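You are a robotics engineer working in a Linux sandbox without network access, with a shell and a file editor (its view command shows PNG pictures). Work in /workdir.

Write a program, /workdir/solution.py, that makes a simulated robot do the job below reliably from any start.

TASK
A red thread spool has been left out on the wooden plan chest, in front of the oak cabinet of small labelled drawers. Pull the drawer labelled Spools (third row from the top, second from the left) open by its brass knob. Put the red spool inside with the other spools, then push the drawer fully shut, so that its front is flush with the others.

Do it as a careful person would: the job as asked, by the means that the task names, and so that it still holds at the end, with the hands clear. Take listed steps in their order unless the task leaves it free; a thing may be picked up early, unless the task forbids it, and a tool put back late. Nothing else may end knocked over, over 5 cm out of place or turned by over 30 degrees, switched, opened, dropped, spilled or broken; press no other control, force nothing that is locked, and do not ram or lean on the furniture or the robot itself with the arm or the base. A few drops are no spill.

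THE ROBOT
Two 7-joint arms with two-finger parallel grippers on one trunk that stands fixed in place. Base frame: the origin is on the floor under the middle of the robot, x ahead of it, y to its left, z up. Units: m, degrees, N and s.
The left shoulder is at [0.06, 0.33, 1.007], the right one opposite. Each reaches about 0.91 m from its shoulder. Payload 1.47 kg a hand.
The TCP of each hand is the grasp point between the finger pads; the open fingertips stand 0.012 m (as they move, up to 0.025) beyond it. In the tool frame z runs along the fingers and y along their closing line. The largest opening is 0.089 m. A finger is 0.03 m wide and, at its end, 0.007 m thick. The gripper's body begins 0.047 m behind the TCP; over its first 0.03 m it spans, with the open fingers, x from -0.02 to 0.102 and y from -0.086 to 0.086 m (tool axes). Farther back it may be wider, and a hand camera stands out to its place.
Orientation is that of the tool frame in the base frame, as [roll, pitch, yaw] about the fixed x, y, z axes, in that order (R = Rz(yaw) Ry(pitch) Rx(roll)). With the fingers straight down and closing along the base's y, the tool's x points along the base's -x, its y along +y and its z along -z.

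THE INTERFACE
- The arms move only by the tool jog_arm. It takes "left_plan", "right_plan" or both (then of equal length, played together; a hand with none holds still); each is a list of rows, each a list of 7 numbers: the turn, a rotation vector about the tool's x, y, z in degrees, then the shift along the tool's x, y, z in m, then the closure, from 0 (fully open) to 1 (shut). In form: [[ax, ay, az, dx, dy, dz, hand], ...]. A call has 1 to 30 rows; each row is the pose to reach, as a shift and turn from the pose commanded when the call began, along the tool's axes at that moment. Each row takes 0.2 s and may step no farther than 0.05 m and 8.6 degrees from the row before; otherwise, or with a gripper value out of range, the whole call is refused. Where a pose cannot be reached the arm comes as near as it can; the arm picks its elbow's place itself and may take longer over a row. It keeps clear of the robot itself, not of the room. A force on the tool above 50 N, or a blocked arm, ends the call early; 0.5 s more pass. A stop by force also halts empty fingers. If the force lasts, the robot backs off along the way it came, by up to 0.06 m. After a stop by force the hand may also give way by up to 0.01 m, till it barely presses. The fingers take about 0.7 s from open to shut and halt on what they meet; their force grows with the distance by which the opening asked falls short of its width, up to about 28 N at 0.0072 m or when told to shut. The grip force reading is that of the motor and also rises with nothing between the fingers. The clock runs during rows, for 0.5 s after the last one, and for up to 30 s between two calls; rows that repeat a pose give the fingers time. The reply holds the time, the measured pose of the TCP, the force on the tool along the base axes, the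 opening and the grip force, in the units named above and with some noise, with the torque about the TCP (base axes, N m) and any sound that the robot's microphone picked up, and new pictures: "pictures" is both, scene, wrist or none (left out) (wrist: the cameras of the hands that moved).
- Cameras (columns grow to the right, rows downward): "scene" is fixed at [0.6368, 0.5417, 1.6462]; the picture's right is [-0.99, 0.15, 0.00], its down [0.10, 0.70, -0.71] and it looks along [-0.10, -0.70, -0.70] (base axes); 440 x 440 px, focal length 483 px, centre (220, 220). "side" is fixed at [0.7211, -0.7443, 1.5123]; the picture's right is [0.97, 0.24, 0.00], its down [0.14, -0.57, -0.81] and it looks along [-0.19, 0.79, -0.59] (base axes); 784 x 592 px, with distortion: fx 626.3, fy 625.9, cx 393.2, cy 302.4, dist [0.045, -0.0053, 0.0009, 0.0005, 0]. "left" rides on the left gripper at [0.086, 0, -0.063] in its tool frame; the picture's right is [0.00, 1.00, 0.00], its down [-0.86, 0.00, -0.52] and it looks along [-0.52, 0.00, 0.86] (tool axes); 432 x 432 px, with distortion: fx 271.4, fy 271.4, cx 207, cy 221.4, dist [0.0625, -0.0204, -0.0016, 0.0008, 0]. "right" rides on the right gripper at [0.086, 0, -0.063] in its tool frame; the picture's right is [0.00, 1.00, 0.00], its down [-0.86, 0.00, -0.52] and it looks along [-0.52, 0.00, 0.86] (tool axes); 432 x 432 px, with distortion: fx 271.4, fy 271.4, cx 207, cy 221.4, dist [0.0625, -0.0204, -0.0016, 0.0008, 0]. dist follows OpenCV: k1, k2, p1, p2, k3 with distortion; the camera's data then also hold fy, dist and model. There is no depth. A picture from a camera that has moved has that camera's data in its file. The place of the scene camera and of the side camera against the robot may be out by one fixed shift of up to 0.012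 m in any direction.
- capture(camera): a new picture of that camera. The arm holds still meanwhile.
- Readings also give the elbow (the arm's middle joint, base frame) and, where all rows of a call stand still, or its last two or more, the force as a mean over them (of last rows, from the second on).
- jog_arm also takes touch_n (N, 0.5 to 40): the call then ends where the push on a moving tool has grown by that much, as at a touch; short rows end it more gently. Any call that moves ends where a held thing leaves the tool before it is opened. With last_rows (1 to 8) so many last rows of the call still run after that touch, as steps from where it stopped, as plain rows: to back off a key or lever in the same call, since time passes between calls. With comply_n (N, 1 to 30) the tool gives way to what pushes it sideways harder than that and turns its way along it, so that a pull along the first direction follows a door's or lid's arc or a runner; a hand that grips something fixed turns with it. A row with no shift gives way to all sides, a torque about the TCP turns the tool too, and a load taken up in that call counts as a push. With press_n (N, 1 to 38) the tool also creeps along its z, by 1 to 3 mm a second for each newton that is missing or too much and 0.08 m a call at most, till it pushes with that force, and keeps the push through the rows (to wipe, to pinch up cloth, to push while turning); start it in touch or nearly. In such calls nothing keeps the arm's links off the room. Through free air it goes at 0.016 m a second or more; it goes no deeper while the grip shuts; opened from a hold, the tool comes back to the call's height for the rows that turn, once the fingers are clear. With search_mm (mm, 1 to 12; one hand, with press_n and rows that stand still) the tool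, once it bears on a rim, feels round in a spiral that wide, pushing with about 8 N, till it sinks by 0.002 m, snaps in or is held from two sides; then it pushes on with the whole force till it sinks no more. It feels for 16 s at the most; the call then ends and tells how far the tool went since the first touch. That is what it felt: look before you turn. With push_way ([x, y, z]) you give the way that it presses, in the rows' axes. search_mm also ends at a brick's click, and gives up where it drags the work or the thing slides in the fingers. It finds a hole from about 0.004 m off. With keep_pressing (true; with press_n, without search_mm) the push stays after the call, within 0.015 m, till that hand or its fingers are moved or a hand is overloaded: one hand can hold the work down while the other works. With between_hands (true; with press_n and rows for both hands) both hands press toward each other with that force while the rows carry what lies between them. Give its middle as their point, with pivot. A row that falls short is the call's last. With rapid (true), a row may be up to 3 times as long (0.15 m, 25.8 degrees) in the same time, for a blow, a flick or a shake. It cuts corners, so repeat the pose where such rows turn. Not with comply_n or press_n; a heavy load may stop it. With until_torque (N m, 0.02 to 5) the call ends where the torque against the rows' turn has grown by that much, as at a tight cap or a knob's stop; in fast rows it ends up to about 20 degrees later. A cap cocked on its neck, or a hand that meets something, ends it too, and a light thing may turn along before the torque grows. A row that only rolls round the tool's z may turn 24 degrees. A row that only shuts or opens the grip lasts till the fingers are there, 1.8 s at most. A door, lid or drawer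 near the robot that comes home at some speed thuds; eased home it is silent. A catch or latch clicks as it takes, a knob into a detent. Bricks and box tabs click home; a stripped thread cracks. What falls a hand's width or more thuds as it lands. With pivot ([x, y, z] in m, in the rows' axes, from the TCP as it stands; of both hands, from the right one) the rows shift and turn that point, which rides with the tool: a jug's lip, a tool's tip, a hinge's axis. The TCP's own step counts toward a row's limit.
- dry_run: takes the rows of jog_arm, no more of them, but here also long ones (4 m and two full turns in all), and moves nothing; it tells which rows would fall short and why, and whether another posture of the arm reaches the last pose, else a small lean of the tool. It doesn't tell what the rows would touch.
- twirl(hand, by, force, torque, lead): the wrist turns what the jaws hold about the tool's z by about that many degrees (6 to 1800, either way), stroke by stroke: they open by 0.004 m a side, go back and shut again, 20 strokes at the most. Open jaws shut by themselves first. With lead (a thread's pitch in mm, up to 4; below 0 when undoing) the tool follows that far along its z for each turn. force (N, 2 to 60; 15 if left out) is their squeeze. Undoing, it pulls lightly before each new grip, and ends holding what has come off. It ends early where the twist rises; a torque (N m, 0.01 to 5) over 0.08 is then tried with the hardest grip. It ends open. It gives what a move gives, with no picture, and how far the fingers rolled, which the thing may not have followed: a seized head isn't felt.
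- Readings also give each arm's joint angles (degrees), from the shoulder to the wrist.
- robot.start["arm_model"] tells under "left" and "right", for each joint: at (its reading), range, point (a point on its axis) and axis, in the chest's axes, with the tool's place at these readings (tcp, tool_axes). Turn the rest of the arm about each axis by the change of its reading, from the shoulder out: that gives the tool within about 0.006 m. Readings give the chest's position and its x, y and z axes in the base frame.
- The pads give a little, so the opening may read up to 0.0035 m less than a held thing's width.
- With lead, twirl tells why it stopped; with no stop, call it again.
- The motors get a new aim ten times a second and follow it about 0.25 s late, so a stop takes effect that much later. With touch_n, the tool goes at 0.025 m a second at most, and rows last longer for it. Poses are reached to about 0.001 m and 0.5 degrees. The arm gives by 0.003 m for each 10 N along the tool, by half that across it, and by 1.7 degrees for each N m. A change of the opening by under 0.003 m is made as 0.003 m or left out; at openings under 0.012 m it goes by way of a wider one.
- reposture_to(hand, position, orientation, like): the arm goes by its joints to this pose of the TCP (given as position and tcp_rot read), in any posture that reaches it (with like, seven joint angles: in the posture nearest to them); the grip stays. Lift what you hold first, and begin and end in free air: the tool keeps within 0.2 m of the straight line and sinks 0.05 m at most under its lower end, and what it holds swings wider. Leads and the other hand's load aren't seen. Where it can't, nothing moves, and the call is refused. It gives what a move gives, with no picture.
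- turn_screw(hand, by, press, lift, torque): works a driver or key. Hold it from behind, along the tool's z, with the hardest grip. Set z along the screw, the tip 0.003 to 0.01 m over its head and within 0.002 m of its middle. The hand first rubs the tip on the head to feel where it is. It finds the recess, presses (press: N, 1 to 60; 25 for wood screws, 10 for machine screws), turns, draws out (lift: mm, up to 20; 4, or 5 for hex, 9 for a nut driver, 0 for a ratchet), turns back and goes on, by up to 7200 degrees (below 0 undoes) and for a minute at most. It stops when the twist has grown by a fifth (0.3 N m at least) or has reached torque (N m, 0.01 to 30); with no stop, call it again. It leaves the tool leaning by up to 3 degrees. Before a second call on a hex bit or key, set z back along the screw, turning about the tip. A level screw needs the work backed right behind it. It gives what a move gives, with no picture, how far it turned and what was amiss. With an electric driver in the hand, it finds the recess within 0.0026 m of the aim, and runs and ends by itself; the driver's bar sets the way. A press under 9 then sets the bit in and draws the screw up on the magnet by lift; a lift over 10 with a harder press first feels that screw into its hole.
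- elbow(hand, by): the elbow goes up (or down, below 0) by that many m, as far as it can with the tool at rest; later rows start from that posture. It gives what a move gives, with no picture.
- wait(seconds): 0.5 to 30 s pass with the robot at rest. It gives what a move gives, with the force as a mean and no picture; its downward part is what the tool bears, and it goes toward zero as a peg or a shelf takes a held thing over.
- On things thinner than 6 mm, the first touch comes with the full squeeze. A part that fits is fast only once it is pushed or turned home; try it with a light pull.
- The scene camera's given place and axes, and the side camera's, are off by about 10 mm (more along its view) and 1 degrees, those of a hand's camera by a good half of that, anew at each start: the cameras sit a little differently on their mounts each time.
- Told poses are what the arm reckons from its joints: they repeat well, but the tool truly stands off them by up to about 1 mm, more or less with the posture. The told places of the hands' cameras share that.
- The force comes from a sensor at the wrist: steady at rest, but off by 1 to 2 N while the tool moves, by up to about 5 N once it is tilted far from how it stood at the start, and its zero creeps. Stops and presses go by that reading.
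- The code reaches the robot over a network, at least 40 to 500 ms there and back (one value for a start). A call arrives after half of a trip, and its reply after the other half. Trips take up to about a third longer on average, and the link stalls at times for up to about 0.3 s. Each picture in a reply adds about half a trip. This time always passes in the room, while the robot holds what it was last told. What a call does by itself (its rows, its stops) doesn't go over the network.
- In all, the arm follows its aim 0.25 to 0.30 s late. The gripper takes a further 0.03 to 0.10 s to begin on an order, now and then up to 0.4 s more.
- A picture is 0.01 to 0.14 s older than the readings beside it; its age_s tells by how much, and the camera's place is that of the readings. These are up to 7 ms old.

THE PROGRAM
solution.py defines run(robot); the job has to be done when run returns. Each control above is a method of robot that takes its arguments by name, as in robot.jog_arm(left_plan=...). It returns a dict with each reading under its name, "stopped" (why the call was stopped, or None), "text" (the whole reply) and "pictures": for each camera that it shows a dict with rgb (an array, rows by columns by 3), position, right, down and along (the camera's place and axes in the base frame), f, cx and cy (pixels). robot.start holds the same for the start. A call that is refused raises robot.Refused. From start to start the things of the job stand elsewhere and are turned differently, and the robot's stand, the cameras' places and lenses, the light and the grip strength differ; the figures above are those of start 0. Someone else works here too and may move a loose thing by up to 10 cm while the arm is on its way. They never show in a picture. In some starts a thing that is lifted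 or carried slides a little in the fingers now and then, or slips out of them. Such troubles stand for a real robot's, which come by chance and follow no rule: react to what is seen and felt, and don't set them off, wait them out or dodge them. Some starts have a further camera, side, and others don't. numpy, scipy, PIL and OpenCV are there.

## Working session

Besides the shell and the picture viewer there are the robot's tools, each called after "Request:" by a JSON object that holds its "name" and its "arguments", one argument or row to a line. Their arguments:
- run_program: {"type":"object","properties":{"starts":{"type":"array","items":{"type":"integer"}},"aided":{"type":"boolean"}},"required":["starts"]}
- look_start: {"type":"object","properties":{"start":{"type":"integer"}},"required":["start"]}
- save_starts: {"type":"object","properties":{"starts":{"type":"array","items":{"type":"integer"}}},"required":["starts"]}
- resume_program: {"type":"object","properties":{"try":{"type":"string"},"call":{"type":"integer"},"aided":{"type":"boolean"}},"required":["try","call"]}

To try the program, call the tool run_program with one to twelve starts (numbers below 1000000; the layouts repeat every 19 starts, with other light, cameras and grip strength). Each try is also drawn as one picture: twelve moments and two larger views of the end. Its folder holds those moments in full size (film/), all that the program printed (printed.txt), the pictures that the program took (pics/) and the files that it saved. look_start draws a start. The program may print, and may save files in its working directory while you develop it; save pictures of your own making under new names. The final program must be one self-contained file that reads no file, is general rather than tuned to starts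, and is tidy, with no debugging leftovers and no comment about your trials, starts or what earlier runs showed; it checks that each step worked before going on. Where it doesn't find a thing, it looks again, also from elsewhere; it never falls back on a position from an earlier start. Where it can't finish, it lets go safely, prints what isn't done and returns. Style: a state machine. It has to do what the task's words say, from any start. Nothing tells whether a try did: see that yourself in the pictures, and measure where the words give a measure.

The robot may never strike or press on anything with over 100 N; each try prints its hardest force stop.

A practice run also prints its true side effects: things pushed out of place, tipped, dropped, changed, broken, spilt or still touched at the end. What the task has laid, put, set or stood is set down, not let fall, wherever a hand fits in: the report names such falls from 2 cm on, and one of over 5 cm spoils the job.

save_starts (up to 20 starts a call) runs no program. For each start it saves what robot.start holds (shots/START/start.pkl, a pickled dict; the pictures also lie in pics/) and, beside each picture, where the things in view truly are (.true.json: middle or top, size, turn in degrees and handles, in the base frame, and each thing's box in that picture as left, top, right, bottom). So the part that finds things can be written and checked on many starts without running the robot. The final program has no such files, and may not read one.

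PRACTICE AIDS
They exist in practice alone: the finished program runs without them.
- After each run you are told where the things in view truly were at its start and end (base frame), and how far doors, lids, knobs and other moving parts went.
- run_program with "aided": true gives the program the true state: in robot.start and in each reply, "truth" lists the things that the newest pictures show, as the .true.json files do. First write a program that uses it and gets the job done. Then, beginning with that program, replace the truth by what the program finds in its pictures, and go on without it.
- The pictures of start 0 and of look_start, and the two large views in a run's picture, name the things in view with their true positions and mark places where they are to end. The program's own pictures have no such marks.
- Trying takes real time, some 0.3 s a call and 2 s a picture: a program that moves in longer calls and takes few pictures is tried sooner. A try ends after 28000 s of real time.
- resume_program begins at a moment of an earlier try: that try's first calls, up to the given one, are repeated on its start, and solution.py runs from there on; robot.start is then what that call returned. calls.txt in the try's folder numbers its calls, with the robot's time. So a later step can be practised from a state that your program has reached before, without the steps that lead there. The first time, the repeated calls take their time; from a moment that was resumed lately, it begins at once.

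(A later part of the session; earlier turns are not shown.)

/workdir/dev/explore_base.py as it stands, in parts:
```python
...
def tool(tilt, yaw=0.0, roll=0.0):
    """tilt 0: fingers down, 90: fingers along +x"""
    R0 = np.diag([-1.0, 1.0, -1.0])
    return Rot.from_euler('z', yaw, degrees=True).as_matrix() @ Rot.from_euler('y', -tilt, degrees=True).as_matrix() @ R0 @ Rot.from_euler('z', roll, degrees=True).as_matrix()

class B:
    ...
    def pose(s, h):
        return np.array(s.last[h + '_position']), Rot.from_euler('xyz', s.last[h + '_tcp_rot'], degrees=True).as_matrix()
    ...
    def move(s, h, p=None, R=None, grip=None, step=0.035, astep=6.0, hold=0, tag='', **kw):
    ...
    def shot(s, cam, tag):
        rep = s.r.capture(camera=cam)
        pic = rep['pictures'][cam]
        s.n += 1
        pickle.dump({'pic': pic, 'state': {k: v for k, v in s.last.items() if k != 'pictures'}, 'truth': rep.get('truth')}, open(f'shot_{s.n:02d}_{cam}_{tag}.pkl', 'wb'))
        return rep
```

```bash
cd /workdir; cat > dev/mont.py <<'EOF'
import sys, cv2, numpy as np
def mont(files, out, cols=3, size=None, flip=True):
    ims=[]
    for f in files:
        im=cv2.imread(f)
        if flip and ('left' in f or 'right' in f): im=im[::-1,::-1].copy()
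        s=size or 432
        k=s/max(im.shape[:2]); im=cv2.resize(im,None,fx=k,fy=k,interpolation=cv2.INTER_CUBIC if k>1 else cv2.INTER_AREA)
        c=np.zeros((s,s,3),np.uint8); c[:im.shape[0],:im.shape[1]]=im[:s,:s]
        t=f.split('/'); cv2.putText(c,(t[1][-10:]+' ' if len(t)>2 else '')+t[-1][:-4],(4,16),0,0.5,(0,255,0),1)
        ims.append(c)
    while len(ims)%cols: ims.append(np.zeros_like(ims[0]))
    cv2.imwrite(out,np.vstack([np.hstack(ims[i:i+cols]) for i in range(0,len(ims),cols)]))
if __name__=='__main__':
    mont(sys.argv[4:],sys.argv[1],int(sys.argv[2]),int(sys.argv[3]))
EOF
P=runs/002_start0/pics; python3 dev/mont.py dev/a.png 3 600 $P/002_left.png $P/004_left.png $P/007_left.png $P/009_left.png $P/014_left.png $P/020_left.png; python3 dev/mont.py dev/b.png 3 600 $P/044_left.png $P/046_left.png $P/051_left.png $P/038_scene.png $P/057_right.png $P/061_side.png
python3 -c "
import pickle
for n in ['15_left_in1','12_scene_open']:
    d=pickle.load(open('runs/002_start0/shot_%s.pkl'%n,'rb'))
    for t in d['truth']: print(t)
"; cat runs/002_start0/calls.txt | cut -c1-200 | sed -n 40,62p
```

```text
{'name': 'spools drawer', 'centre': [0.753, 0.073, 0.897], 'handles': [[0.624, 0.073, 0.901]], 'moves': 'slides', 'axis': [-1.0, 0.0, 0.0], 'now': 0.1801, 'shut_open': [0.0, 0.21]}
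{'name': 'thread spool', 'centre': [0.694, -0.25, 0.758], 'size': [0.028, 0.027, 0.036], 'yaw': 0.0, 'tilt': 0, 'foot_top_z': [0.74, 0.776]}
{'name': 'spools drawer box', 'top': [0.75, 0.073, 0.875], 'size': [0.123, 0.16], 'yaw': -90.0}
{'name': 'thread spool', 'centre': [0.694, 0.073, 0.893], 'size': [0.028, 0.027, 0.036], 'yaw': 83.0, 'tilt': 0, 'foot_top_z': [0.875, 0.911]}
{'name': 'thread spool', 'centre': [0.697, 0.114, 0.893], 'size': [0.028, 0.027, 0.036], 'yaw': -127.0, 'tilt': 0, 'foot_top_z': [0.875, 0.911]}
{'name': 'thread spool', 'centre': [0.693, 0.03, 0.893], 'size': [0.028, 0.027, 0.036], 'yaw': 62.0, 'tilt': 0, 'foot_top_z': [0.875, 0.911]}
{'name': 'thread spool', 'centre': [0.739, 0.073, 0.893], 'size': [0.028, 0.027, 0.036], 'yaw': 67.0, 'tilt': 0, 'foot_top_z': [0.875, 0.911]}
{'name': 'thread spool', 'centre': [0.741, 0.116, 0.893], 'size': [0.028, 0.027, 0.036], 'yaw': 117.0, 'tilt': 0, 'foot_top_z': [0.875, 0.911]}
{'name': 'thread spool', 'centre': [0.785, 0.072, 0.893], 'size': [0.028, 0.027, 0.036], 'yaw': -162.0, 'tilt': 0, 'foot_top_z': [0.875, 0.911]}
{'name': 'thread spool', 'centre': [0.785, 0.113, 0.893], 'size': [0.028, 0.027, 0.036], 'yaw': 0.0, 'tilt': 0, 'foot_top_z': [0.875, 0.911]}
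{'name': 'thread spool', 'centre': [0.787, 0.029, 0.893], 'size': [0.028, 0.027, 0.036], 'yaw': -173.0, 'tilt': 0, 'foot_top_z': [0.875, 0.911]}
{'name': 'chalk drawer', 'centre': [0.933, 0.073, 1.012], 'handles': [[0.804, 0.073, 1.016]], 'moves': 'slides', 'axis': [-1.0, 0.0, 0.0], 'now': 0.0, 'shut_open': [0.0, 0.21]}
{'name': 'slides drawer', 'centre': [0.933, 0.073, 1.127], 'handles': [[0.804, 0.073, 1.131]], 'moves': 'slides', 'axis': [-1.0, 0.0, 0.0], 'now': 0.0, 'shut_open': [0.0, 0.21]}
{'name': 'stamps drawer', 'centre': [0.933, 0.228, 1.012], 'handles': [[0.804, 0.228, 1.016]], 'moves': 'slides', 'axis': [-1.0, 0.0, 0.0], 'now': 0.0, 'shut_open': [0.0, 0.21]}
{'name': 'bulbs drawer', 'centre': [0.933, -0.082, 1.012], 'handles': [[0.804, -0.082, 1.016]], 'moves': 'slides', 'axis': [-1.0, 0.0, 0.0], 'now': 0.0, 'shut_open': [0.0, 0.21]}
{'name': 'coins drawer', 'centre': [0.933, 0.228, 1.127], 'handles': [[0.804, 0.228, 1.131]], 'moves': 'slides', 'axis': [-1.0, 0.0, 0.0], 'now': 0.0, 'shut_open': [0.0, 0.21]}
{'name': 'spools drawer', 'centre': [0.753, 0.073, 0.897], 'handles': [[0.624, 0.073, 0.901]], 'moves': 'slides', 'axis': [-1.0, 0.0, 0.0], 'now': 0.18, 'shut_open': [0.0, 0.21]}
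{'name': 'thread spool', 'centre': [0.694, -0.25, 0.758], 'size': [0.028, 0.027, 0.036], 'yaw': 0.0, 'tilt': 0, 'foot_top_z': [0.74, 0.776]}
{'name': 'spools drawer box', 'top': [0.75, 0.073, 0.875], 'size': [0.123, 0.16], 'yaw': -90.0}
{'name': 'thread spool', 'centre': [0.694, 0.073, 0.893], 'size': [0.028, 0.027, 0.036], 'yaw': 83.0, 'tilt': 0, 'foot_top_z': [0.875, 0.911]}
{'name': 'thread spool', 'centre': [0.694, 0.03, 0.893], 'size': [0.028, 0.027, 0.036], 'yaw': 62.0, 'tilt': 0, 'foot_top_z': [0.875, 0.911]}
{'name': 'thread spool', 'centre': [0.697, 0.114, 0.893], 'size': [0.028, 0.027, 0.036], 'yaw': -127.0, 'tilt': 0, 'foot_top_z': [0.875, 0.911]}
{'name': 'thread spool', 'centre': [0.739, 0.073, 0.893], 'size': [0.028, 0.027, 0.036], 'yaw': 67.0, 'tilt': 0, 'foot_top_z': [0.875, 0.911]}
{'name': 'thread spool', 'centre': [0.741, 0.116, 0.893], 'size': [0.028, 0.027, 0.036], 'yaw': 117.0, 'tilt': 0, 'foot_top_z': [0.875, 0.911]}
{'name': 'thread spool', 'centre': [0.785, 0.072, 0.893], 'size': [0.028, 0.027, 0.036], 'yaw': -162.0, 'tilt': 0, 'foot_top_z': [0.875, 0.911]}
{'name': 'thread spool', 'centre': [0.786, 0.113, 0.893], 'size': [0.028, 0.027, 0.036], 'yaw': 0.0, 'tilt': 0, 'foot_top_z': [0.875, 0.911]}
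{'name': 'thread spool', 'centre': [0.787, 0.029, 0.893], 'size': [0.028, 0.027, 0.036], 'yaw': -173.0, 'tilt': 0, 'foot_top_z': [0.875, 0.911]}
{'name': 'bunch of keys', 'centre': [0.634, 0.23, 0.743], 'size': [0.07, 0.064, 0.007], 'yaw': 30.0, 'tilt': 0, 'foot_top_z': [0.74, 0.747]}
{'name': 'chalk drawer', 'centre': [0.933, 0.073, 1.012], 'handles': [[0.804, 0.073, 1.016]], 'moves': 'slides', 'axis': [-1.0, 0.0, 0.0], 'now': 0.0, 'shut_open': [0.0, 0.21]}
{'name': 'pebbles drawer', 'centre': [0.933, 0.073, 0.782], 'handles': [[0.804, 0.073, 0.786]], 'moves': 'slides', 'axis': [-1.0, 0.0, 0.0], 'now': 0.0, 'shut_open': [0.0, 0.21]}
{'name': 'corks drawer', 'centre': [0.933, 0.228, 0.897], 'handles': [[0.804, 0.228, 0.901]], 'moves': 'slides', 'axis': [-1.0, 0.0, 0.0], 'now': 0.0, 'shut_open': [0.0, 0.21]}
{'name': 'clips drawer', 'centre': [0.933, -0.082, 0.897], 'handles': [[0.804, -0.082, 0.901]], 'moves': 'slides', 'axis': [-1.0, 0.0, 0.0], 'now': 0.0, 'shut_open': [0.0, 0.21]}
40 54.5 s jog_arm
41 54.8 s capture
42 55.9 s jog_arm
43 56.2 s capture
44 56.6 s capture
45 57.0 s capture
46 60.8 s jog_arm
47 65.1 s jog_arm
48 65.3 s capture
49 67.1 s jog_arm
50 67.4 s capture
51 67.7 s capture
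52 68.1 s capture
```

View /workdir/dev/a.png

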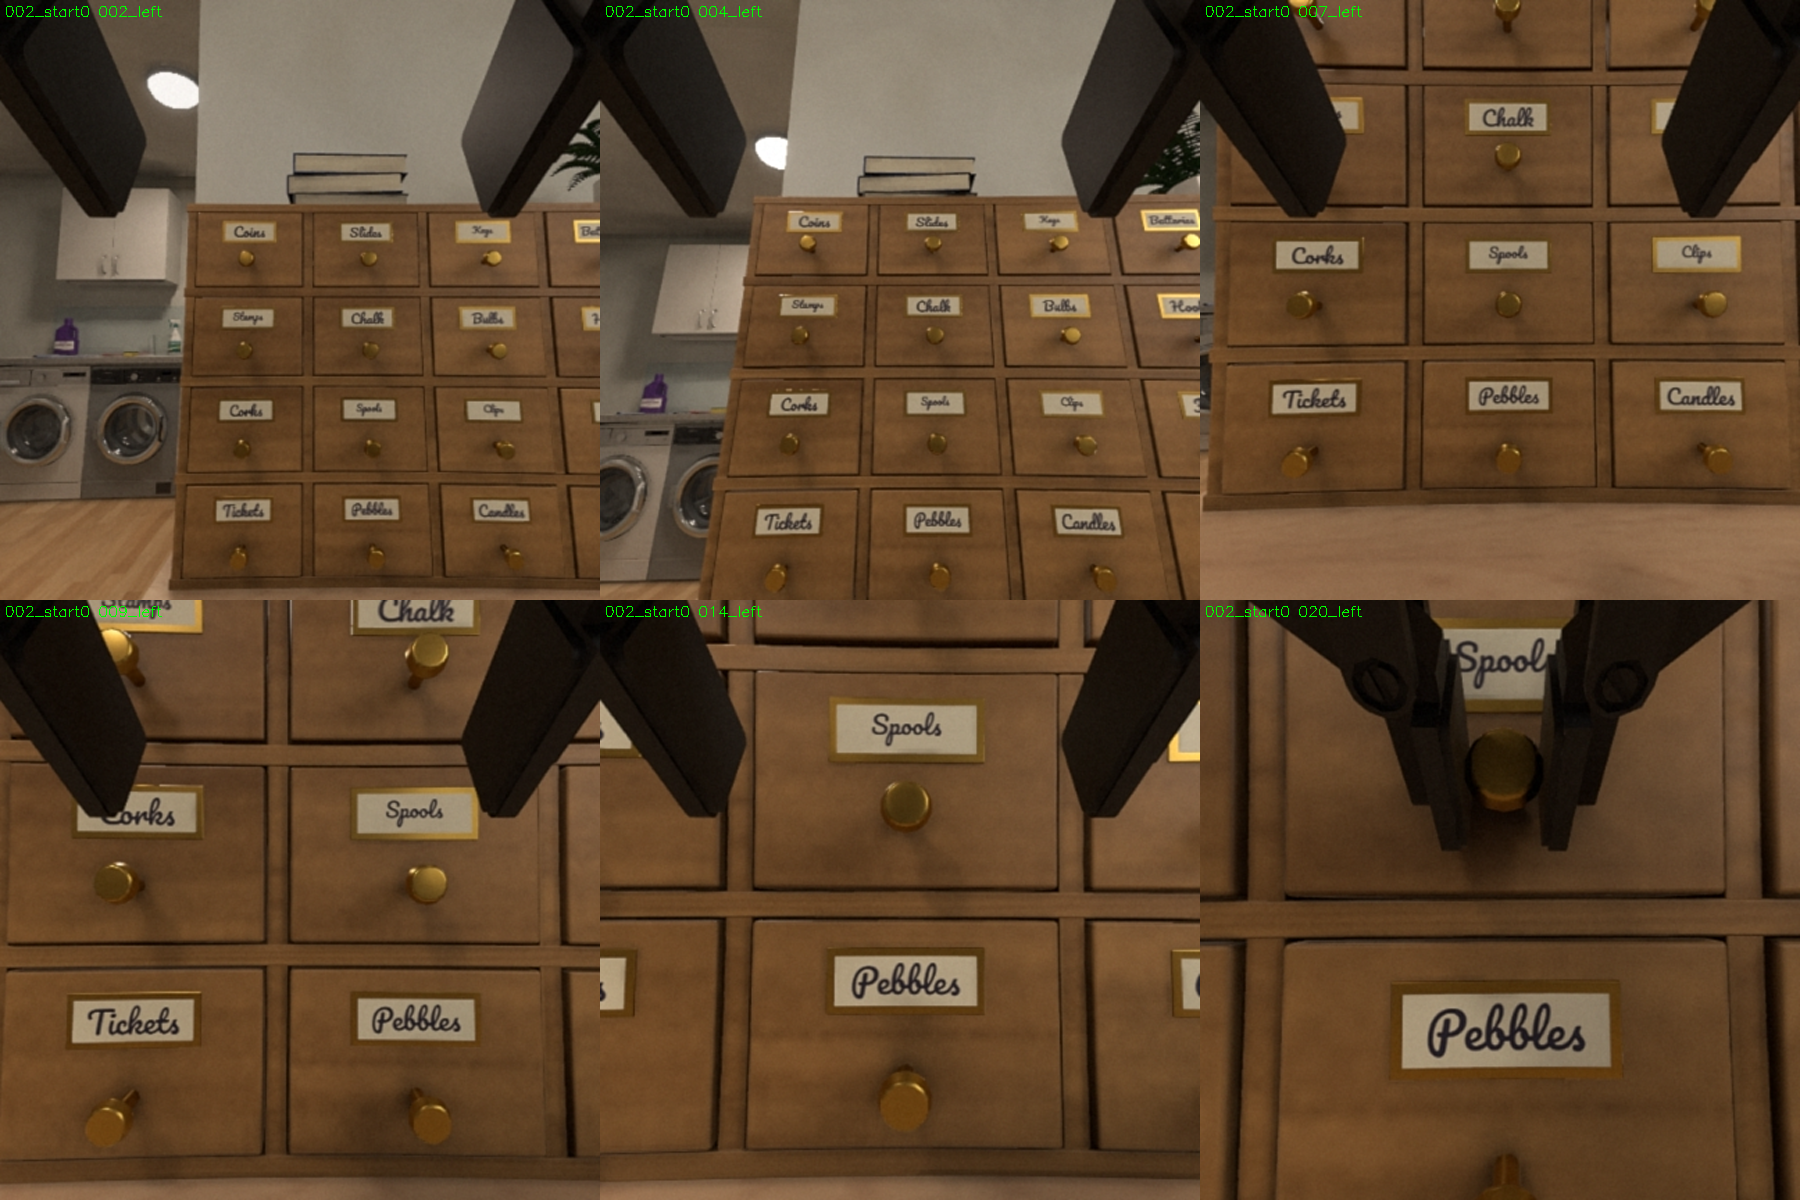

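View /workdir/dev/b.png

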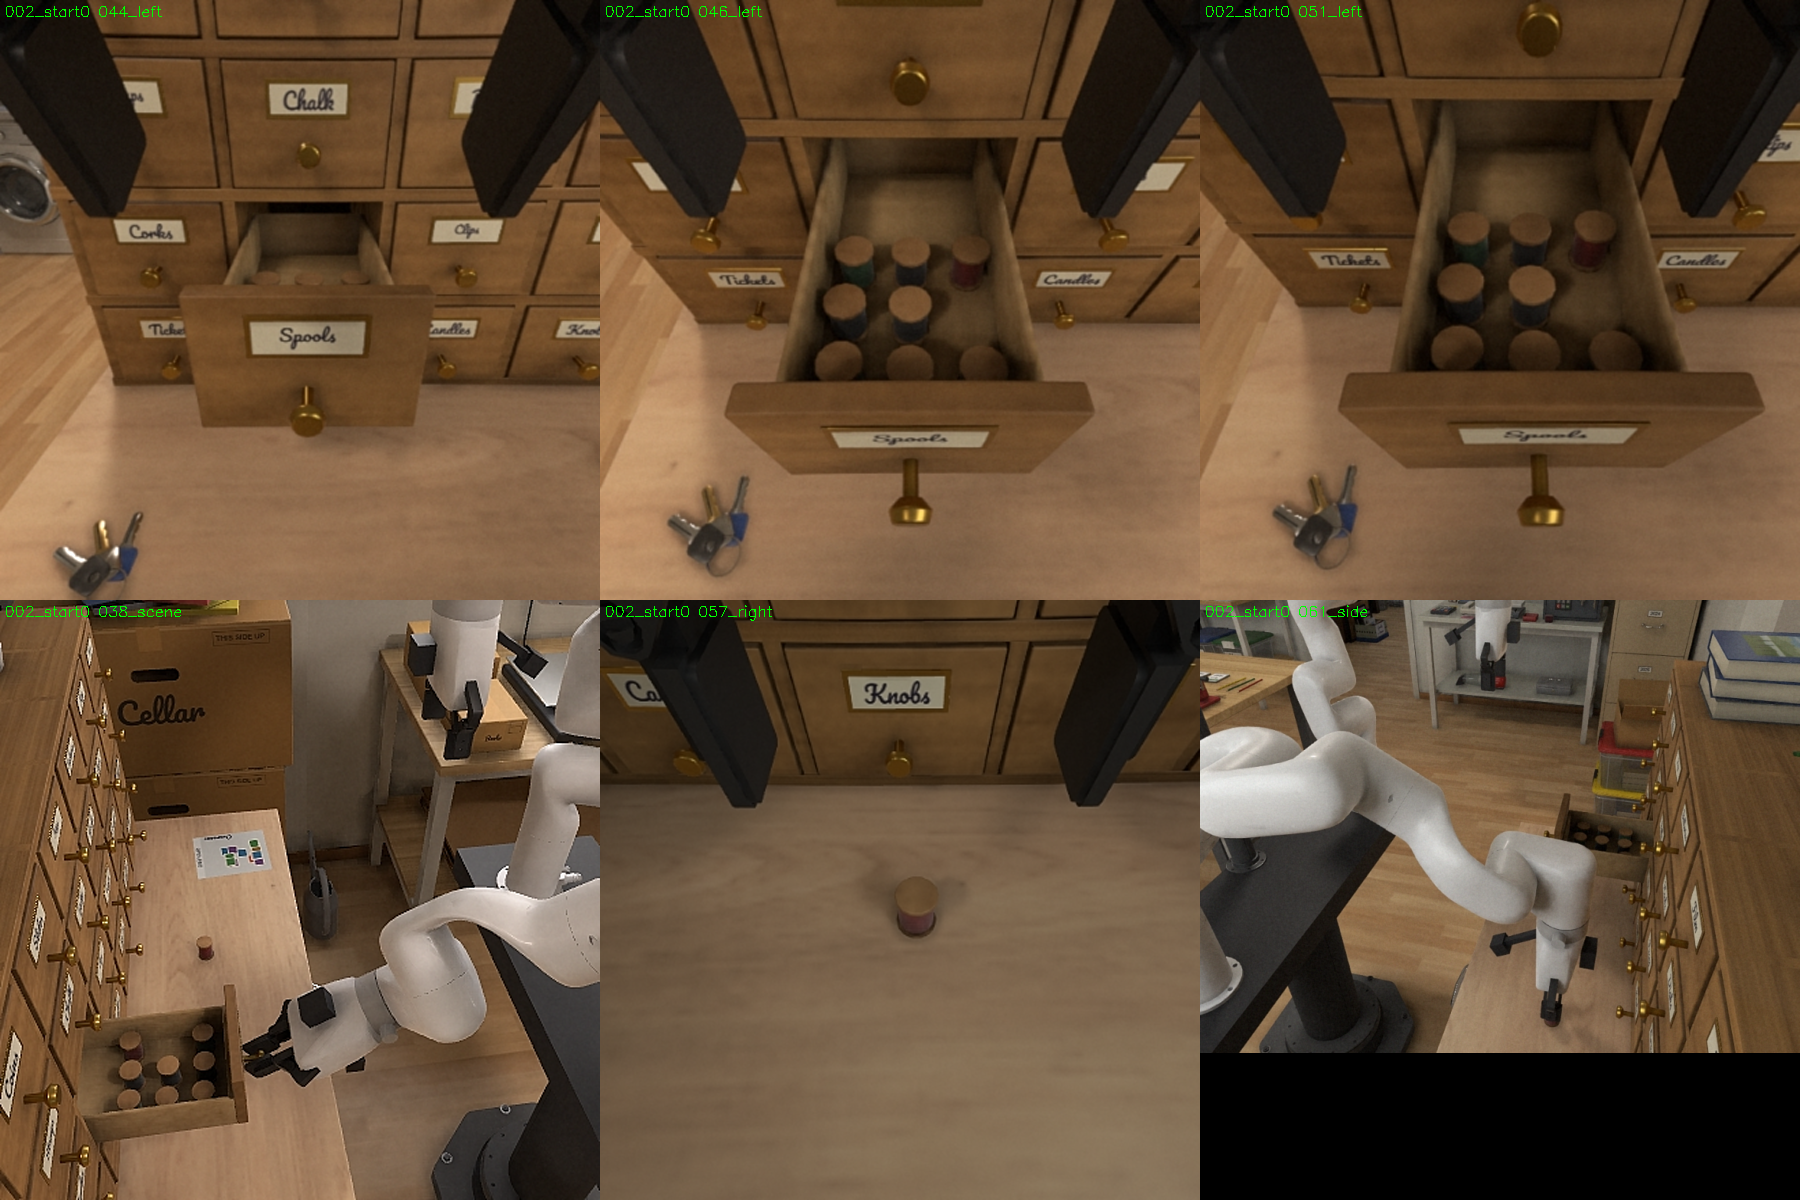

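```bash
cd /workdir; cat dev/explore_base.py > solution.py; cat >> solution.py <<'EOF'

def run(robot):
    b = B(robot)
    T = {t['name']: t for t in robot.start['truth']}
    K = np.array(T['spools drawer']['handles'][0])
    b.move('left', [0.5, 0.2, 1.1], tool(40))
    b.move('left', K + [-0.06, 0, 0.0], tool(60), grip=0.5)
    b.move('left', K + [-0.004, 0, 0.003], tool(60), step=0.01)
    b.move('left', grip=1.0, hold=2)
    p, R = b.pose('left')
    b.move('left', p - [0.1, 0, 0], R, step=0.01, hold=2, tag='pull')
    b.move('left', p - [0.2, 0, 0], R, step=0.01, hold=2, tag='pull')
    b.move('left', p - [0.22, 0, 0], R, step=0.002, touch_n=8, tag='pull')
    b.move('left', grip=0.5, hold=2)
    p, R = b.pose('left')
    b.move('left', p - [0.05, 0, 0], R)
    b.move('left', p + [-0.05, 0, 0.15], tool(30), grip=0.0)
    b.move('left', [K[0] - 0.15, K[1], 1.04], tool(10)); rep = b.shot('left', 'in1')
    for t in rep['truth']:
        if 'spool' in t['name']: print(t['name'], np.array(t.get('centre', t.get('top'))) - K * [1, 1, 0], t.get('now'), t.get('size'))
EOF
```

```text
(no output)
```

Request:
{"name": "run_program", "arguments": {
  "starts": [1,9,8,15],
  "aided": true
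}}

```text
start 1: the program ran to its end; ended at 27 s after 12 calls; force stops 0; side effects: none; picture: runs/003_start1/film.png
truly, at the start (base frame, m): spools drawer middle [0.983, 0.123, 0.897], slid to 0.0 (shut 0.0, open 0.21); thread spool middle [0.766, -0.2, 0.758], turned 0.0 degrees
truly, at the end (base frame, m): spools drawer middle [0.773, 0.123, 0.897], slid to 0.21 (shut 0.0, open 0.21); thread spool middle [0.766, -0.2, 0.758], turned 0.0 degrees; spools drawer box top [0.77, 0.123, 0.875], turned -90.0 degrees; thread spool middle [0.714, 0.123, 0.893], turned 83.0 degrees; thread spool middle [0.717, 0.164, 0.893], turned -127.0 degrees; thread spool middle [0.714, 0.08, 0.893], turned 62.0 degrees; thread spool middle [0.759, 0.123, 0.893], turned 67.0 degrees; thread spool middle [0.761, 0.166, 0.893], turned 117.0 degrees; thread spool middle [0.805, 0.122, 0.893], turned -162.0 degrees; thread spool middle [0.806, 0.163, 0.893], turned 0.0 degrees; thread spool middle [0.807, 0.079, 0.893], turned -173.0 degrees; chalk drawer middle [0.983, 0.123, 1.012], slid to 0.0 (shut 0.0, open 0.21); slides drawer middle [0.983, 0.123, 1.127], slid to 0.0 (shut 0.0, open 0.21); stamps drawer middle [0.983, 0.277, 1.012], slid to 0.0 (shut 0.0, open 0.21); bulbs drawer middle [0.983, -0.032, 1.012], slid to 0.0 (shut 0.0, open 0.21); coins drawer middle [0.983, 0.277, 1.127], slid to 0.0 (shut 0.0, open 0.21)
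truly, parts that move: spools drawer slides from 0 (shut) to 210 (open) mm: 0 at the start, 0 to 210 on the way, 210 at the end; chalk drawer slides from 0 (shut) to 210 (open) mm: 0 at the start, 0 to 0 on the way, 0 at the end; pebbles drawer slides from 0 (shut) to 210 (open) mm: 0 at the start, 0 to 0 on the way, 0 at the end; clips drawer slides from 0 (shut) to 210 (open) mm: 0 at the start, 0 to 0 on the way, 0 at the end; corks drawer slides from 0 (shut) to 210 (open) mm: 0 at the start, 0 to 0 on the way, 0 at the end; bulbs drawer slides from 0 (shut) to 210 (open) mm: 0 at the start, 0 to 0 on the way, 0 at the end; stamps drawer slides from 0 (shut) to 210 (open) mm: 0 at the start, 0 to 0 on the way, 0 at the end; candles drawer slides from 0 (shut) to 210 (open) mm: 0 at the start, 0 to 0 on the way, 0 at the end
, -82.9] el [0.3078, 0.2409, 1.1449] stop None
 t 9.8 left [0.8468, 0.1227, 0.9038] [179.5, 59.8, 179.6] F [-10.8, 3.6, 1.4] T [-0.01, -0.02, -0.08] gap 0.0208 25.9 q [23.3, 52.4, -17.8, 70.6, -78.9, 3.3, -83.1] el [0.308, 0.241, 1.1462] stop None
pull t 12.9 left [0.7519, 0.1226, 0.9038] [179.8, 60.1, 180.0] F [4.6, 0.9, 0.1] T [-0.18, 0.06, -0.28] gap 0.0208 25.7 q [36.9, 37.4, -26.4, 91.5, -119.8, 5.8, -38.9] el [0.246, 0.2201, 1.2111] stop None
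pull t 16.3 left [0.647, 0.1228, 0.9038] [179.4, 60.2, 179.7] F [4.0, 1.2, 0.0] T [-0.3, -0.04, -0.29] gap 0.0208 26.1 q [45.7, 19.8, -26.0, 116.8, -127.8, 17.7, -32.6] el [0.177, 0.243, 1.2668] stop None
pull t 18.9 left [0.6363, 0.1226, 0.904] [179.0, 59.9, 179.2] F [-0.3, 1.4, 0.1] T [-0.2, 0.0, -0.25] gap 0.0208 26.2 q [46.4, 18.1, -26.0, 119.1, -127.3, 18.5, -33.5] el [0.17, 0.2468, 1.271] stop stopped in row 9 (left hand): the force on the tool changed by as much as was asked; the commanded pose now lies on the row's line, as far along as the tool got
 t 21.3 left [0.6365, 0.1228, 0.9029] [179.6, 59.5, 179.8] F [0.2, 1.5, 0.1] T [-0.1, 0.01, -0.19] gap 0.0444 0.0 q [46.2, 18.2, -26.0, 118.9, -127.4, 18.0, -33.3] el [0.171, 0.247, 1.2711] stop None
 t 22.4 left [0.5857, 0.1226, 0.9016] [179.6, 59.6, 179.7] F [0.3, 1.5, -0.4] T [-0.11, -0.03, -0.19] gap 0.0444 0.0 q [49.5, 10.1, -25.1, 129.7, -126.2, 23.8, -34.5] el [0.141, 0.2702, 1.2871] stop None
 t 24.5 left [0.5868, 0.1222, 1.0543] [179.9, 30.1, 179.8] F [-0.3, 0.7, 0.1] T [-0.1, -0.05, -0.06] gap 0.0888 0.1 q [51.0, -2.5, -25.6, 115.5, -20.6, 40.9, -142.6] el [0.0989, 0.3171, 1.302] stop None
 t 26.1 left [0.7035, 0.1231, 1.0397] [179.9, 9.7, 179.9] F [-0.3, 0.1, 0.4] T [-0.03, -0.06, -0.01] gap 0.0888 0.0 q [31.7, 37.8, -22.9, 56.9, 11.5, 78.2, -167.2] el [0.2561, 0.2332, 1.2091] stop None
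spools drawer [-0.081  0.     0.897] 0.21 None
thread spool [-0.088 -0.323  0.758] None [0.028, 0.027, 0.036]
spools drawer box [-0.084  0.     0.875] None [0.123, 0.16]
thread spool [-0.14   0.     0.893] None [0.028, 0.027, 0.036]
thread spool [-0.137  0.041  0.893] None [0.028, 0.027, 0.036]
thread spool [-0.14  -0.043  0.893] None [0.028, 0.027, 0.036]
thread spool [-0.095  0.     0.893] None [0.028, 0.027, 0.036]
thread spool [-0.093  0.043  0.893] None [0.028, 0.027, 0.036]
thread spool [-0.049 -0.001  0.893] None [0.028, 0.027, 0.036]
thread spool [-0.048  0.04   0.893] None [0.028, 0.027, 0.036]
thread spool [-0.047 -0.044  0.893] None [0.028, 0.027, 0.036]

start 9: the program ran to its end; ended at 26 s after 12 calls; force stops 0; side effects: none; picture: runs/003_start9/film.png
truly, at the start (base frame, m): spools drawer middle [0.983, 0.173, 0.897], slid to 0.0 (shut 0.0, open 0.21); thread spool middle [0.781, -0.15, 0.758], turned 0.0 degrees
truly, at the end (base frame, m): spools drawer middle [0.773, 0.173, 0.897], slid to 0.21 (shut 0.0, open 0.21); thread spool middle [0.781, -0.15, 0.758], turned 0.0 degrees; spools drawer box top [0.77, 0.173, 0.875], turned -90.0 degrees; thread spool middle [0.759, 0.173, 0.893], turned 67.0 degrees; thread spool middle [0.761, 0.216, 0.893], turned 117.0 degrees; thread spool middle [0.805, 0.172, 0.893], turned -162.0 degrees; thread spool middle [0.806, 0.213, 0.893], turned 0.0 degrees; thread spool middle [0.807, 0.129, 0.893], turned -173.0 degrees; chalk drawer middle [0.983, 0.173, 1.012], slid to 0.0 (shut 0.0, open 0.21); bunch of keys middle [0.721, 0.33, 0.743], turned 30.0 degrees; slides drawer middle [0.983, 0.173, 1.127], slid to 0.0 (shut 0.0, open 0.21); stamps drawer middle [0.983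, 0.327, 1.012], slid to 0.0 (shut 0.0, open 0.21); bulbs drawer middle [0.983, 0.018, 1.012], slid to 0.0 (shut 0.0, open 0.21); coins drawer middle [0.983, 0.327, 1.127], slid to 0.0 (shut 0.0, open 0.21); keys drawer middle [0.983, 0.018, 1.127], slid to 0.0 (shut 0.0, open 0.21); corks drawer middle [0.983, 0.327, 0.897], slid to 0.0 (shut 0.0, open 0.21)
truly, parts that move: spools drawer slides from 0 (shut) to 210 (open) mm: 0 at the start, 0 to 210 on the way, 210 at the end; chalk drawer slides from 0 (shut) to 210 (open) mm: 0 at the start, 0 to 0 on the way, 0 at the end; pebbles drawer slides from 0 (shut) to 210 (open) mm: 0 at the start, 0 to 0 on the way, 0 at the end; corks drawer slides from 0 (shut) to 210 (open) mm: 0 at the start, 0 to 0 on the way, 0 at the end; clips drawer slides from 0 (shut) to 210 (open) mm: 0 at the start, 0 to 0 on the way, 0 at the end; stamps drawer slides from 0 (shut) to 210 (open) mm: 0 at the start, 0 to 0 on the way, 0 at the end; bulbs drawer slides from 0 (shut) to 210 (open) mm: 0 at the start, 0 to 0 on the way, 0 at the end; tickets drawer slides from 0 (shut) to 210 (open) mm: 0 at the start, 0 to 0 on the way, 0 at the end
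279, 0.252, 1.1931] stop None
 t 7.9 left [0.8484, 0.1726, 0.9037] [179.9, 59.9, 179.9] F [-3.2, 0.4, -1.4] T [0.04, -0.06, 0.11] gap 0.0444 0.3 q [26.6, 53.8, -31.7, 72.4, -76.9, -7.3, -78.3] el [0.307, 0.237, 1.1439] stop None
 t 9.9 left [0.8472, 0.1734, 0.904] [179.7, 59.7, 179.8] F [-9.2, 1.9, -0.5] T [-0.01, 0.04, -0.04] gap 0.0208 28.5 q [26.4, 53.3, -31.1, 73.0, -76.8, -6.9, -79.0] el [0.3069, 0.238, 1.1461] stop None
pull t 13.0 left [0.7531, 0.1731, 0.9052] [-179.7, 60.3, -179.8] F [9.0, -0.2, -1.4] T [-0.09, -0.06, 0.0] gap 0.0208 28.0 q [62.6, 67.1, -78.3, 103.3, -49.9, -35.5, -74.6] el [0.2321, 0.111, 1.1109] stop None
pull t 16.3 left [0.6477, 0.1727, 0.9053] [179.6, 59.7, 179.6] F [9.1, -0.8, -0.5] T [-0.02, -0.06, 0.15] gap 0.0208 27.5 q [82.2, 69.8, -88.1, 129.0, -44.1, -44.1, -78.7] el [0.1491, 0.0638, 1.106] stop None
pull t 18.8 left [0.6368, 0.1728, 0.9054] [179.3, 59.9, 179.2] F [3.0, 0.7, -3.6] T [0.02, -0.04, 0.1] gap 0.0208 28.2 q [84.2, 70.3, -88.8, 131.5, -43.3, -44.7, -79.2] el [0.14, 0.0601, 1.105] stop stopped in row 9 (left hand): the force on the tool changed by as much as was asked; the commanded pose now lies on the row's line, as far along as the tool got
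 t 21.1 left [0.6368, 0.1727, 0.9042] [179.3, 59.9, 179.1] F [2.4, -0.2, -1.8] T [0.05, -0.01, -0.02] gap 0.0444 0.1 q [84.2, 70.5, -88.7, 131.5, -43.2, -44.8, -79.2] el [0.1399, 0.0599, 1.1041] stop None
 t 22.2 left [0.5863, 0.174, 0.9048] [179.3, 60.0, 179.2] F [2.4, -0.3, -1.8] T [0.05, 0.0, 0.0] gap 0.0444 0.1 q [93.3, 71.5, -92.0, 142.2, -41.9, -46.9, -80.3] el [0.0959, 0.05, 1.1021] stop None
 t 24.1 left [0.5879, 0.172, 1.0547] [-180.0, 29.8, 179.9] F [1.4, -0.3, -1.4] T [0.05, 0.09, 0.0] gap 0.0888 0.1 q [66.5, 51.2, -96.0, 80.7, -117.7, -72.4, -20.7] el [0.1969, 0.1452, 1.1951] stop None
 t 25.4 left [0.6347, 0.1735, 1.0476] [179.9, 21.8, 180.0] F [1.2, 0.3, -0.8] T [-0.02, 0.12, -0.04] gap 0.0888 0.0 q [32.3, 63.4, -97.0, 31.8, -98.1, -94.2, -3.0] el [0.3071, 0.2361, 1.144] stop None
spools drawer [-0.081  0.     0.897] 0.21 None
thread spool [-0.073 -0.323  0.758] None [0.028, 0.027, 0.036]
spools drawer box [-0.084  0.     0.875] None [0.123, 0.16]
thread spool [-0.095  0.     0.893] None [0.028, 0.027, 0.036]
thread spool [-0.093  0.043  0.893] None [0.028, 0.027, 0.036]
thread spool [-0.049 -0.001  0.893] None [0.028, 0.027, 0.036]
thread spool [-0.048  0.04   0.893] None [0.028, 0.027, 0.036]
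thread spool [-0.047 -0.044  0.893] None [0.028, 0.027, 0.036]

start 8: the program ran to its end; ended at 28 s after 12 calls; force stops 0; side effects: none; picture: runs/003_start8/film.png
truly, at the start (base frame, m): spools drawer middle [0.933, 0.073, 0.897], slid to 0.0 (shut 0.0, open 0.21); thread spool middle [0.661, -0.25, 0.758], turned 0.0 degrees
truly, at the end (base frame, m): spools drawer middle [0.723, 0.073, 0.897], slid to 0.21 (shut 0.0, open 0.21); thread spool middle [0.661, -0.25, 0.758], turned 0.0 degrees; spools drawer box top [0.72, 0.073, 0.875], turned -90.0 degrees; thread spool middle [0.664, 0.073, 0.893], turned 83.0 degrees; thread spool middle [0.667, 0.114, 0.893], turned -127.0 degrees; thread spool middle [0.664, 0.03, 0.893], turned 62.0 degrees; thread spool middle [0.709, 0.073, 0.893], turned 67.0 degrees; thread spool middle [0.711, 0.116, 0.893], turned 117.0 degrees; thread spool middle [0.755, 0.072, 0.893], turned -162.0 degrees; thread spool middle [0.756, 0.113, 0.893], turned 0.0 degrees; thread spool middle [0.757, 0.029, 0.893], turned -173.0 degrees; chalk drawer middle [0.933, 0.073, 1.012], slid to 0.0 (shut 0.0, open 0.21); slides drawer middle [0.933, 0.073, 1.127], slid to 0.0 (shut 0.0, open 0.21); stamps drawer middle [0.933, 0.228, 1.012], slid to 0.0 (shut 0.0, open 0.21); bulbs drawer middle [0.933, -0.082, 1.012], slid to 0.0 (shut 0.0, open 0.21); coins drawer middle [0.933, 0.228, 1.127], slid to 0.0 (shut 0.0, open 0.21)
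truly, parts that move: spools drawer slides from 0 (shut) to 210 (open) mm: 0 at the start, 0 to 210 on the way, 210 at the end; coins drawer slides from 0 (shut) to 210 (open) mm: 0 at the start, 0 to 0 on the way, 0 at the end; stamps drawer slides from 0 (shut) to 210 (open) mm: 0 at the start, 0 to 0 on the way, 0 at the end; chalk drawer slides from 0 (shut) to 210 (open) mm: 0 at the start, 0 to 0 on the way, 0 at the end; pebbles drawer slides from 0 (shut) to 210 (open) mm: 0 at the start, 0 to 0 on the way, 0 at the end; corks drawer slides from 0 (shut) to 210 (open) mm: 0 at the start, 0 to 0 on the way, 0 at the end; clips drawer slides from 0 (shut) to 210 (open) mm: 0 at the start, 0 to 0 on the way, 0 at the end; bulbs drawer slides from 0 (shut) to 210 (open) mm: 0 at the start, 0 to 0 on the way, 0 at the end
 el [0.2838, 0.2351, 1.1781] stop None
 t 9.6 left [0.7969, 0.0725, 0.9035] [179.6, 59.6, 179.6] F [-9.3, 1.8, 1.1] T [-0.08, 0.0, -0.22] gap 0.0207 27.8 q [24.7, 44.6, -8.5, 80.0, -95.0, 12.9, -70.2] el [0.284, 0.2351, 1.1789] stop None
pull t 13.0 left [0.7031, 0.0721, 0.9035] [179.8, 59.8, 179.7] F [6.8, -3.3, -0.1] T [0.02, 0.03, 0.0] gap 0.0207 27.7 q [33.2, 29.4, -11.5, 102.2, -112.8, 18.2, -49.2] el [0.2239, 0.2361, 1.2368] stop None
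pull t 16.6 left [0.5968, 0.0721, 0.9035] [179.6, 59.8, 179.7] F [6.4, -2.8, 0.0] T [0.04, 0.04, -0.03] gap 0.0207 27.9 q [38.8, 14.0, -8.9, 124.1, -116.4, 27.8, -42.6] el [0.1599, 0.26, 1.2789] stop None
pull t 19.3 left [0.5866, 0.0721, 0.9036] [179.5, 59.7, 179.6] F [2.4, -2.3, -0.2] T [-0.11, -0.07, -0.17] gap 0.0207 28.2 q [39.2, 12.6, -8.5, 126.0, -116.1, 28.6, -42.5] el [0.154, 0.264, 1.2821] stop stopped in row 8 (left hand): the force on the tool changed by as much as was asked; the commanded pose now lies on the row's line, as far along as the tool got
 t 21.1 left [0.5863, 0.0736, 0.9032] [179.5, 59.7, 179.6] F [0.1, -0.2, -0.1] T [0.01, -0.01, 0.01] gap 0.0444 0.1 q [39.2, 12.5, -8.6, 126.2, -116.4, 28.5, -42.3] el [0.153, 0.2641, 1.2819] stop None
 t 22.4 left [0.5363, 0.0735, 0.9035] [179.5, 59.8, 179.6] F [-0.1, 0.3, -0.2] T [-0.01, -0.04, -0.06] gap 0.0444 0.0 q [41.6, 5.7, -6.5, 135.2, -114.4, 32.9, -41.6] el [0.1239, 0.2811, 1.293] stop None
 t 24.4 left [0.5371, 0.0732, 1.0527] [-179.9, 29.8, 179.8] F [0.1, 0.2, -0.3] T [-0.03, -0.01, -0.03] gap 0.0888 0.0 q [43.3, -5.8, -9.8, 118.7, -24.4, 43.9, -132.6] el [0.0819, 0.321, 1.3041] stop None
 t 27.1 left [0.6537, 0.0733, 1.0411] [179.7, 9.9, -179.9] F [-0.1, 0.1, -0.2] T [-0.01, -0.03, -0.02] gap 0.0888 0.0 q [32.8, 28.3, -11.5, 69.7, 1.3, 73.5, -157.0] el [0.2208, 0.2389, 1.2411] stop None
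spools drawer [-0.081  0.     0.897] 0.21 None
thread spool [-0.143 -0.323  0.758] None [0.028, 0.027, 0.036]
spools drawer box [-0.084  0.     0.875] None [0.123, 0.16]
thread spool [-0.14   0.     0.893] None [0.028, 0.027, 0.036]
thread spool [-0.137  0.041  0.893] None [0.028, 0.027, 0.036]
thread spool [-0.14  -0.043  0.893] None [0.028, 0.027, 0.036]
thread spool [-0.095  0.     0.893] None [0.028, 0.027, 0.036]
thread spool [-0.093  0.043  0.893] None [0.028, 0.027, 0.036]
thread spool [-0.049 -0.001  0.893] None [0.028, 0.027, 0.036]
thread spool [-0.048  0.04   0.893] None [0.028, 0.027, 0.036]
thread spool [-0.047 -0.044  0.893] None [0.028, 0.027, 0.036]

start 15: the program ran to its end; ended at 25 s after 12 calls; force stops 0; side effects: none; picture: runs/003_start15/film.png
truly, at the start (base frame, m): spools drawer middle [0.933, 0.173, 0.897], slid to 0.0 (shut 0.0, open 0.21); thread spool middle [0.703, -0.15, 0.758], turned 0.0 degrees
truly, at the end (base frame, m): spools drawer middle [0.723, 0.173, 0.897], slid to 0.21 (shut 0.0, open 0.21); thread spool middle [0.703, -0.15, 0.758], turned 0.0 degrees; spools drawer box top [0.72, 0.173, 0.875], turned -90.0 degrees; thread spool middle [0.664, 0.173, 0.893], turned 83.0 degrees; thread spool middle [0.667, 0.214, 0.893], turned -127.0 degrees; thread spool middle [0.664, 0.13, 0.893], turned 62.0 degrees; thread spool middle [0.709, 0.173, 0.893], turned 67.0 degrees; thread spool middle [0.711, 0.216, 0.893], turned 117.0 degrees; thread spool middle [0.755, 0.172, 0.893], turned -162.0 degrees; thread spool middle [0.756, 0.213, 0.893], turned 0.0 degrees; thread spool middle [0.757, 0.129, 0.893], turned -173.0 degrees; chalk drawer middle [0.933, 0.173, 1.012], slid to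 0.0 (shut 0.0, open 0.21); slides drawer middle [0.933, 0.173, 1.127], slid to 0.0 (shut 0.0, open 0.21); stamps drawer middle [0.933, 0.327, 1.012], slid to 0.0 (shut 0.0, open 0.21); bulbs drawer middle [0.933, 0.018, 1.012], slid to 0.0 (shut 0.0, open 0.21); coins drawer middle [0.933, 0.327, 1.127], slid to 0.0 (shut 0.0, open 0.21)
truly, parts that move: spools drawer slides from 0 (shut) to 210 (open) mm: 0 at the start, 0 to 210 on the way, 210 at the end; slides drawer slides from 0 (shut) to 210 (open) mm: 0 at the start, 0 to 0 on the way, 0 at the end; chalk drawer slides from 0 (shut) to 210 (open) mm: 0 at the start, 0 to 0 on the way, 0 at the end; pebbles drawer slides from 0 (shut) to 210 (open) mm: 0 at the start, 0 to 0 on the way, 0 at the end; corks drawer slides from 0 (shut) to 210 (open) mm: 0 at the start, 0 to 0 on the way, 0 at the end; clips drawer slides from 0 (shut) to 210 (open) mm: 0 at the start, 0 to 0 on the way, 0 at the end; stamps drawer slides from 0 (shut) to 210 (open) mm: 0 at the start, 0 to 0 on the way, 0 at the end; bulbs drawer slides from 0 (shut) to 210 (open) mm: 0 at the start, 0 to 0 on the way, 0 at the end
36.6] el [0.28, 0.242, 1.1859] stop None
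 t 9.2 left [0.7964, 0.1716, 0.904] [179.8, 60.0, 179.4] F [-10.0, -0.3, 1.1] T [0.08, -0.06, 0.15] gap 0.0208 28.5 q [26.6, 43.3, -23.0, 80.2, -125.8, -0.2, -36.4] el [0.2801, 0.2429, 1.1871] stop None
pull t 12.4 left [0.7021, 0.1715, 0.9042] [179.7, 60.4, 179.3] F [4.7, -2.1, 0.2] T [-0.01, -0.05, 0.05] gap 0.0208 27.9 q [27.7, 25.0, -15.2, 107.0, -139.5, 13.0, -27.7] el [0.2171, 0.263, 1.2508] stop None
pull t 15.8 left [0.5972, 0.1719, 0.9042] [179.7, 59.9, 179.4] F [4.5, -2.1, 0.4] T [-0.01, -0.05, 0.08] gap 0.0208 28.4 q [35.0, 8.1, -16.9, 130.6, -138.0, 21.6, -28.7] el [0.1429, 0.29, 1.29] stop None
pull t 18.4 left [0.5862, 0.1719, 0.9042] [179.7, 60.0, 179.5] F [-0.3, -1.5, 0.3] T [0.18, 0.0, 0.3] gap 0.0208 28.3 q [35.3, 6.3, -16.5, 132.9, -137.4, 22.8, -29.3] el [0.136, 0.295, 1.293] stop stopped in row 9 (left hand): the force on the tool changed by as much as was asked; the commanded pose now lies on the row's line, as far along as the tool got
 t 19.9 left [0.5858, 0.1714, 0.9042] [179.7, 60.0, 179.5] F [-0.8, -0.8, 0.3] T [0.04, -0.04, 0.12] gap 0.0444 0.0 q [35.3, 6.3, -16.5, 133.0, -137.2, 22.8, -29.4] el [0.135, 0.2949, 1.2929] stop None
 t 21.1 left [0.5357, 0.1717, 0.9045] [179.8, 60.0, 179.5] F [-0.2, -0.8, -0.1] T [0.03, -0.05, 0.12] gap 0.0444 0.0 q [36.8, -2.2, -14.9, 143.3, -134.1, 26.9, -32.1] el [0.1001, 0.3169, 1.302] stop None
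 t 23.1 left [0.5362, 0.1715, 1.0539] [-179.9, 30.0, -179.9] F [-0.6, -1.3, 0.5] T [0.15, -0.07, 0.11] gap 0.0888 0.0 q [46.3, -16.2, -22.7, 128.2, -26.7, 41.5, -140.8] el [0.0499, 0.3689, 1.302] stop None
 t 24.7 left [0.654, 0.1729, 1.0391] [-180.0, 9.7, 180.0] F [-0.5, 0.0, 0.2] T [-0.01, -0.05, 0.01] gap 0.0888 0.0 q [38.8, 21.9, -29.5, 82.2, 9.2, 69.1, -170.5] el [0.1941, 0.2552, 1.2619] stop None
spools drawer [-0.081  0.     0.897] 0.21 None
thread spool [-0.101 -0.323  0.758] None [0.028, 0.027, 0.036]
spools drawer box [-0.084  0.     0.875] None [0.123, 0.16]
thread spool [-0.14   0.     0.893] None [0.028, 0.027, 0.036]
thread spool [-0.137  0.041  0.893] None [0.028, 0.027, 0.036]
thread spool [-0.14  -0.043  0.893] None [0.028, 0.027, 0.036]
thread spool [-0.095  0.     0.893] None [0.028, 0.027, 0.036]
thread spool [-0.093  0.043  0.893] None [0.028, 0.027, 0.036]
thread spool [-0.049 -0.001  0.893] None [0.028, 0.027, 0.036]
thread spool [-0.048  0.04   0.893] None [0.028, 0.027, 0.036]
thread spool [-0.047 -0.044  0.893] None [0.028, 0.027, 0.036]
```

```bash
cd /workdir; cat dev/explore_base.py > solution.py; cat >> solution.py <<'EOF'

def run(robot):
    b = B(robot)
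    b.show = lambda *a: None
    b.move('left', [0.45, 0.12, 1.08], tool(0), grip=0.69, hold=2)
    b.move('right', [0.45, -0.17, 1.15], tool(0, 60))
    b.move('right', [0.45, -0.15, 1.15], tool(70, 90))
    b.shot('right', 'side27')
    b.move('right', [0.45, -0.03, 1.15], tool(65, 90)); b.shot('right', 'side27n')
    b.move('right', [0.45, -0.15, 1.15], tool(70, 90))
    b.move('left', [0.45, 0.12, 1.08], tool(0, 90), hold=2); b.shot('right', 'face27')
    b.move('right', [0.45, -0.04, 1.15], tool(65, 90)); b.shot('right', 'face27n')
    b.move('left', grip=0.55, hold=2); b.shot('right', 'face40n')
    b.move('left', grip=0.0, hold=2); b.shot('right', 'face89n')
    b.move('right', [0.45, -0.15, 1.15], tool(70, 90))
    b.move('left', [0.45, 0.12, 1.08], tool(0, 0), grip=0.69)
    b.move('left', [0.45, 0.12, 1.08], tool(0, -90), hold=2)
    b.move('right', [0.45, -0.04, 1.15], tool(65, 90)); b.shot('right', 'back27n')
    print(b.last['text'])
EOF
```

```text
(no output)
```

Request:
{"name": "run_program", "arguments": {
  "starts": [3]
}}

```text
start 3: the program ran to its end; ended at 30 s after 20 calls; force stops 0; side effects: none; picture: runs/004_start3/film.png
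truly, at the start (base frame, m): spools drawer middle [0.933, 0.123, 0.897], slid to 0.0 (shut 0.0, open 0.21); thread spool middle [0.739, -0.2, 0.758], turned 0.0 degrees
truly, at the end (base frame, m): spools drawer middle [0.933, 0.123, 0.897], slid to 0.0 (shut 0.0, open 0.21); thread spool middle [0.739, -0.2, 0.758], turned 0.0 degrees; bunch of keys middle [0.679, 0.28, 0.743], turned 30.0 degrees
truly, parts that move: spools drawer slides from 0 (shut) to 210 (open) mm: 0 at the start, 0 to 0 on the way, 0 at the end
time_s: 29.6
left_position: [0.4506, 0.1203, 1.0807]
left_tcp_rot: [179.9, 0.0, 99.0]
left_wrist_force: [-0.1, 0.3, 0.1]
left_ft_torque: [-0.04, -0.03, 0.01]
left_finger_gap: 0.0279
left_finger_force: 0.1
left_joint angles: [170.3, -95.1, -29.3, 97.2, -87.7, 150.8, -175.2]
left_elbow: [0.3561, 0.355, 1.0269]
right_position: [0.4456, -0.1449, 1.1569]
right_tcp_rot: [173.2, 47.9, -104.4]
right_wrist_force: [0.0, -0.2, 0.3]
right_ft_torque: [-0.02, -0.03, 0.01]
right_finger_gap: 0.0889
right_finger_force: 0.0
right_joint angles: [161.3, -115.7, -10.3, 116.2, -82.0, 122.6, -175.4]
right_elbow: [0.334, -0.413, 0.926]
right hand out of reach, approached as far as the arm can: row 1 (row 1: joint 2, 7 at its end (1 is at the shoulder); short by 0.024 m and 5.0 degrees)
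right joints allow a turn about the tool's z of: [360.0, 0.0]
chest position: [-0.0, 0.0, 1.007]
chest axes: [[1.0, 0.0, 0.0], [0.0, 1.0, 0.0], [0.0, 0.0, 1.0]]
```

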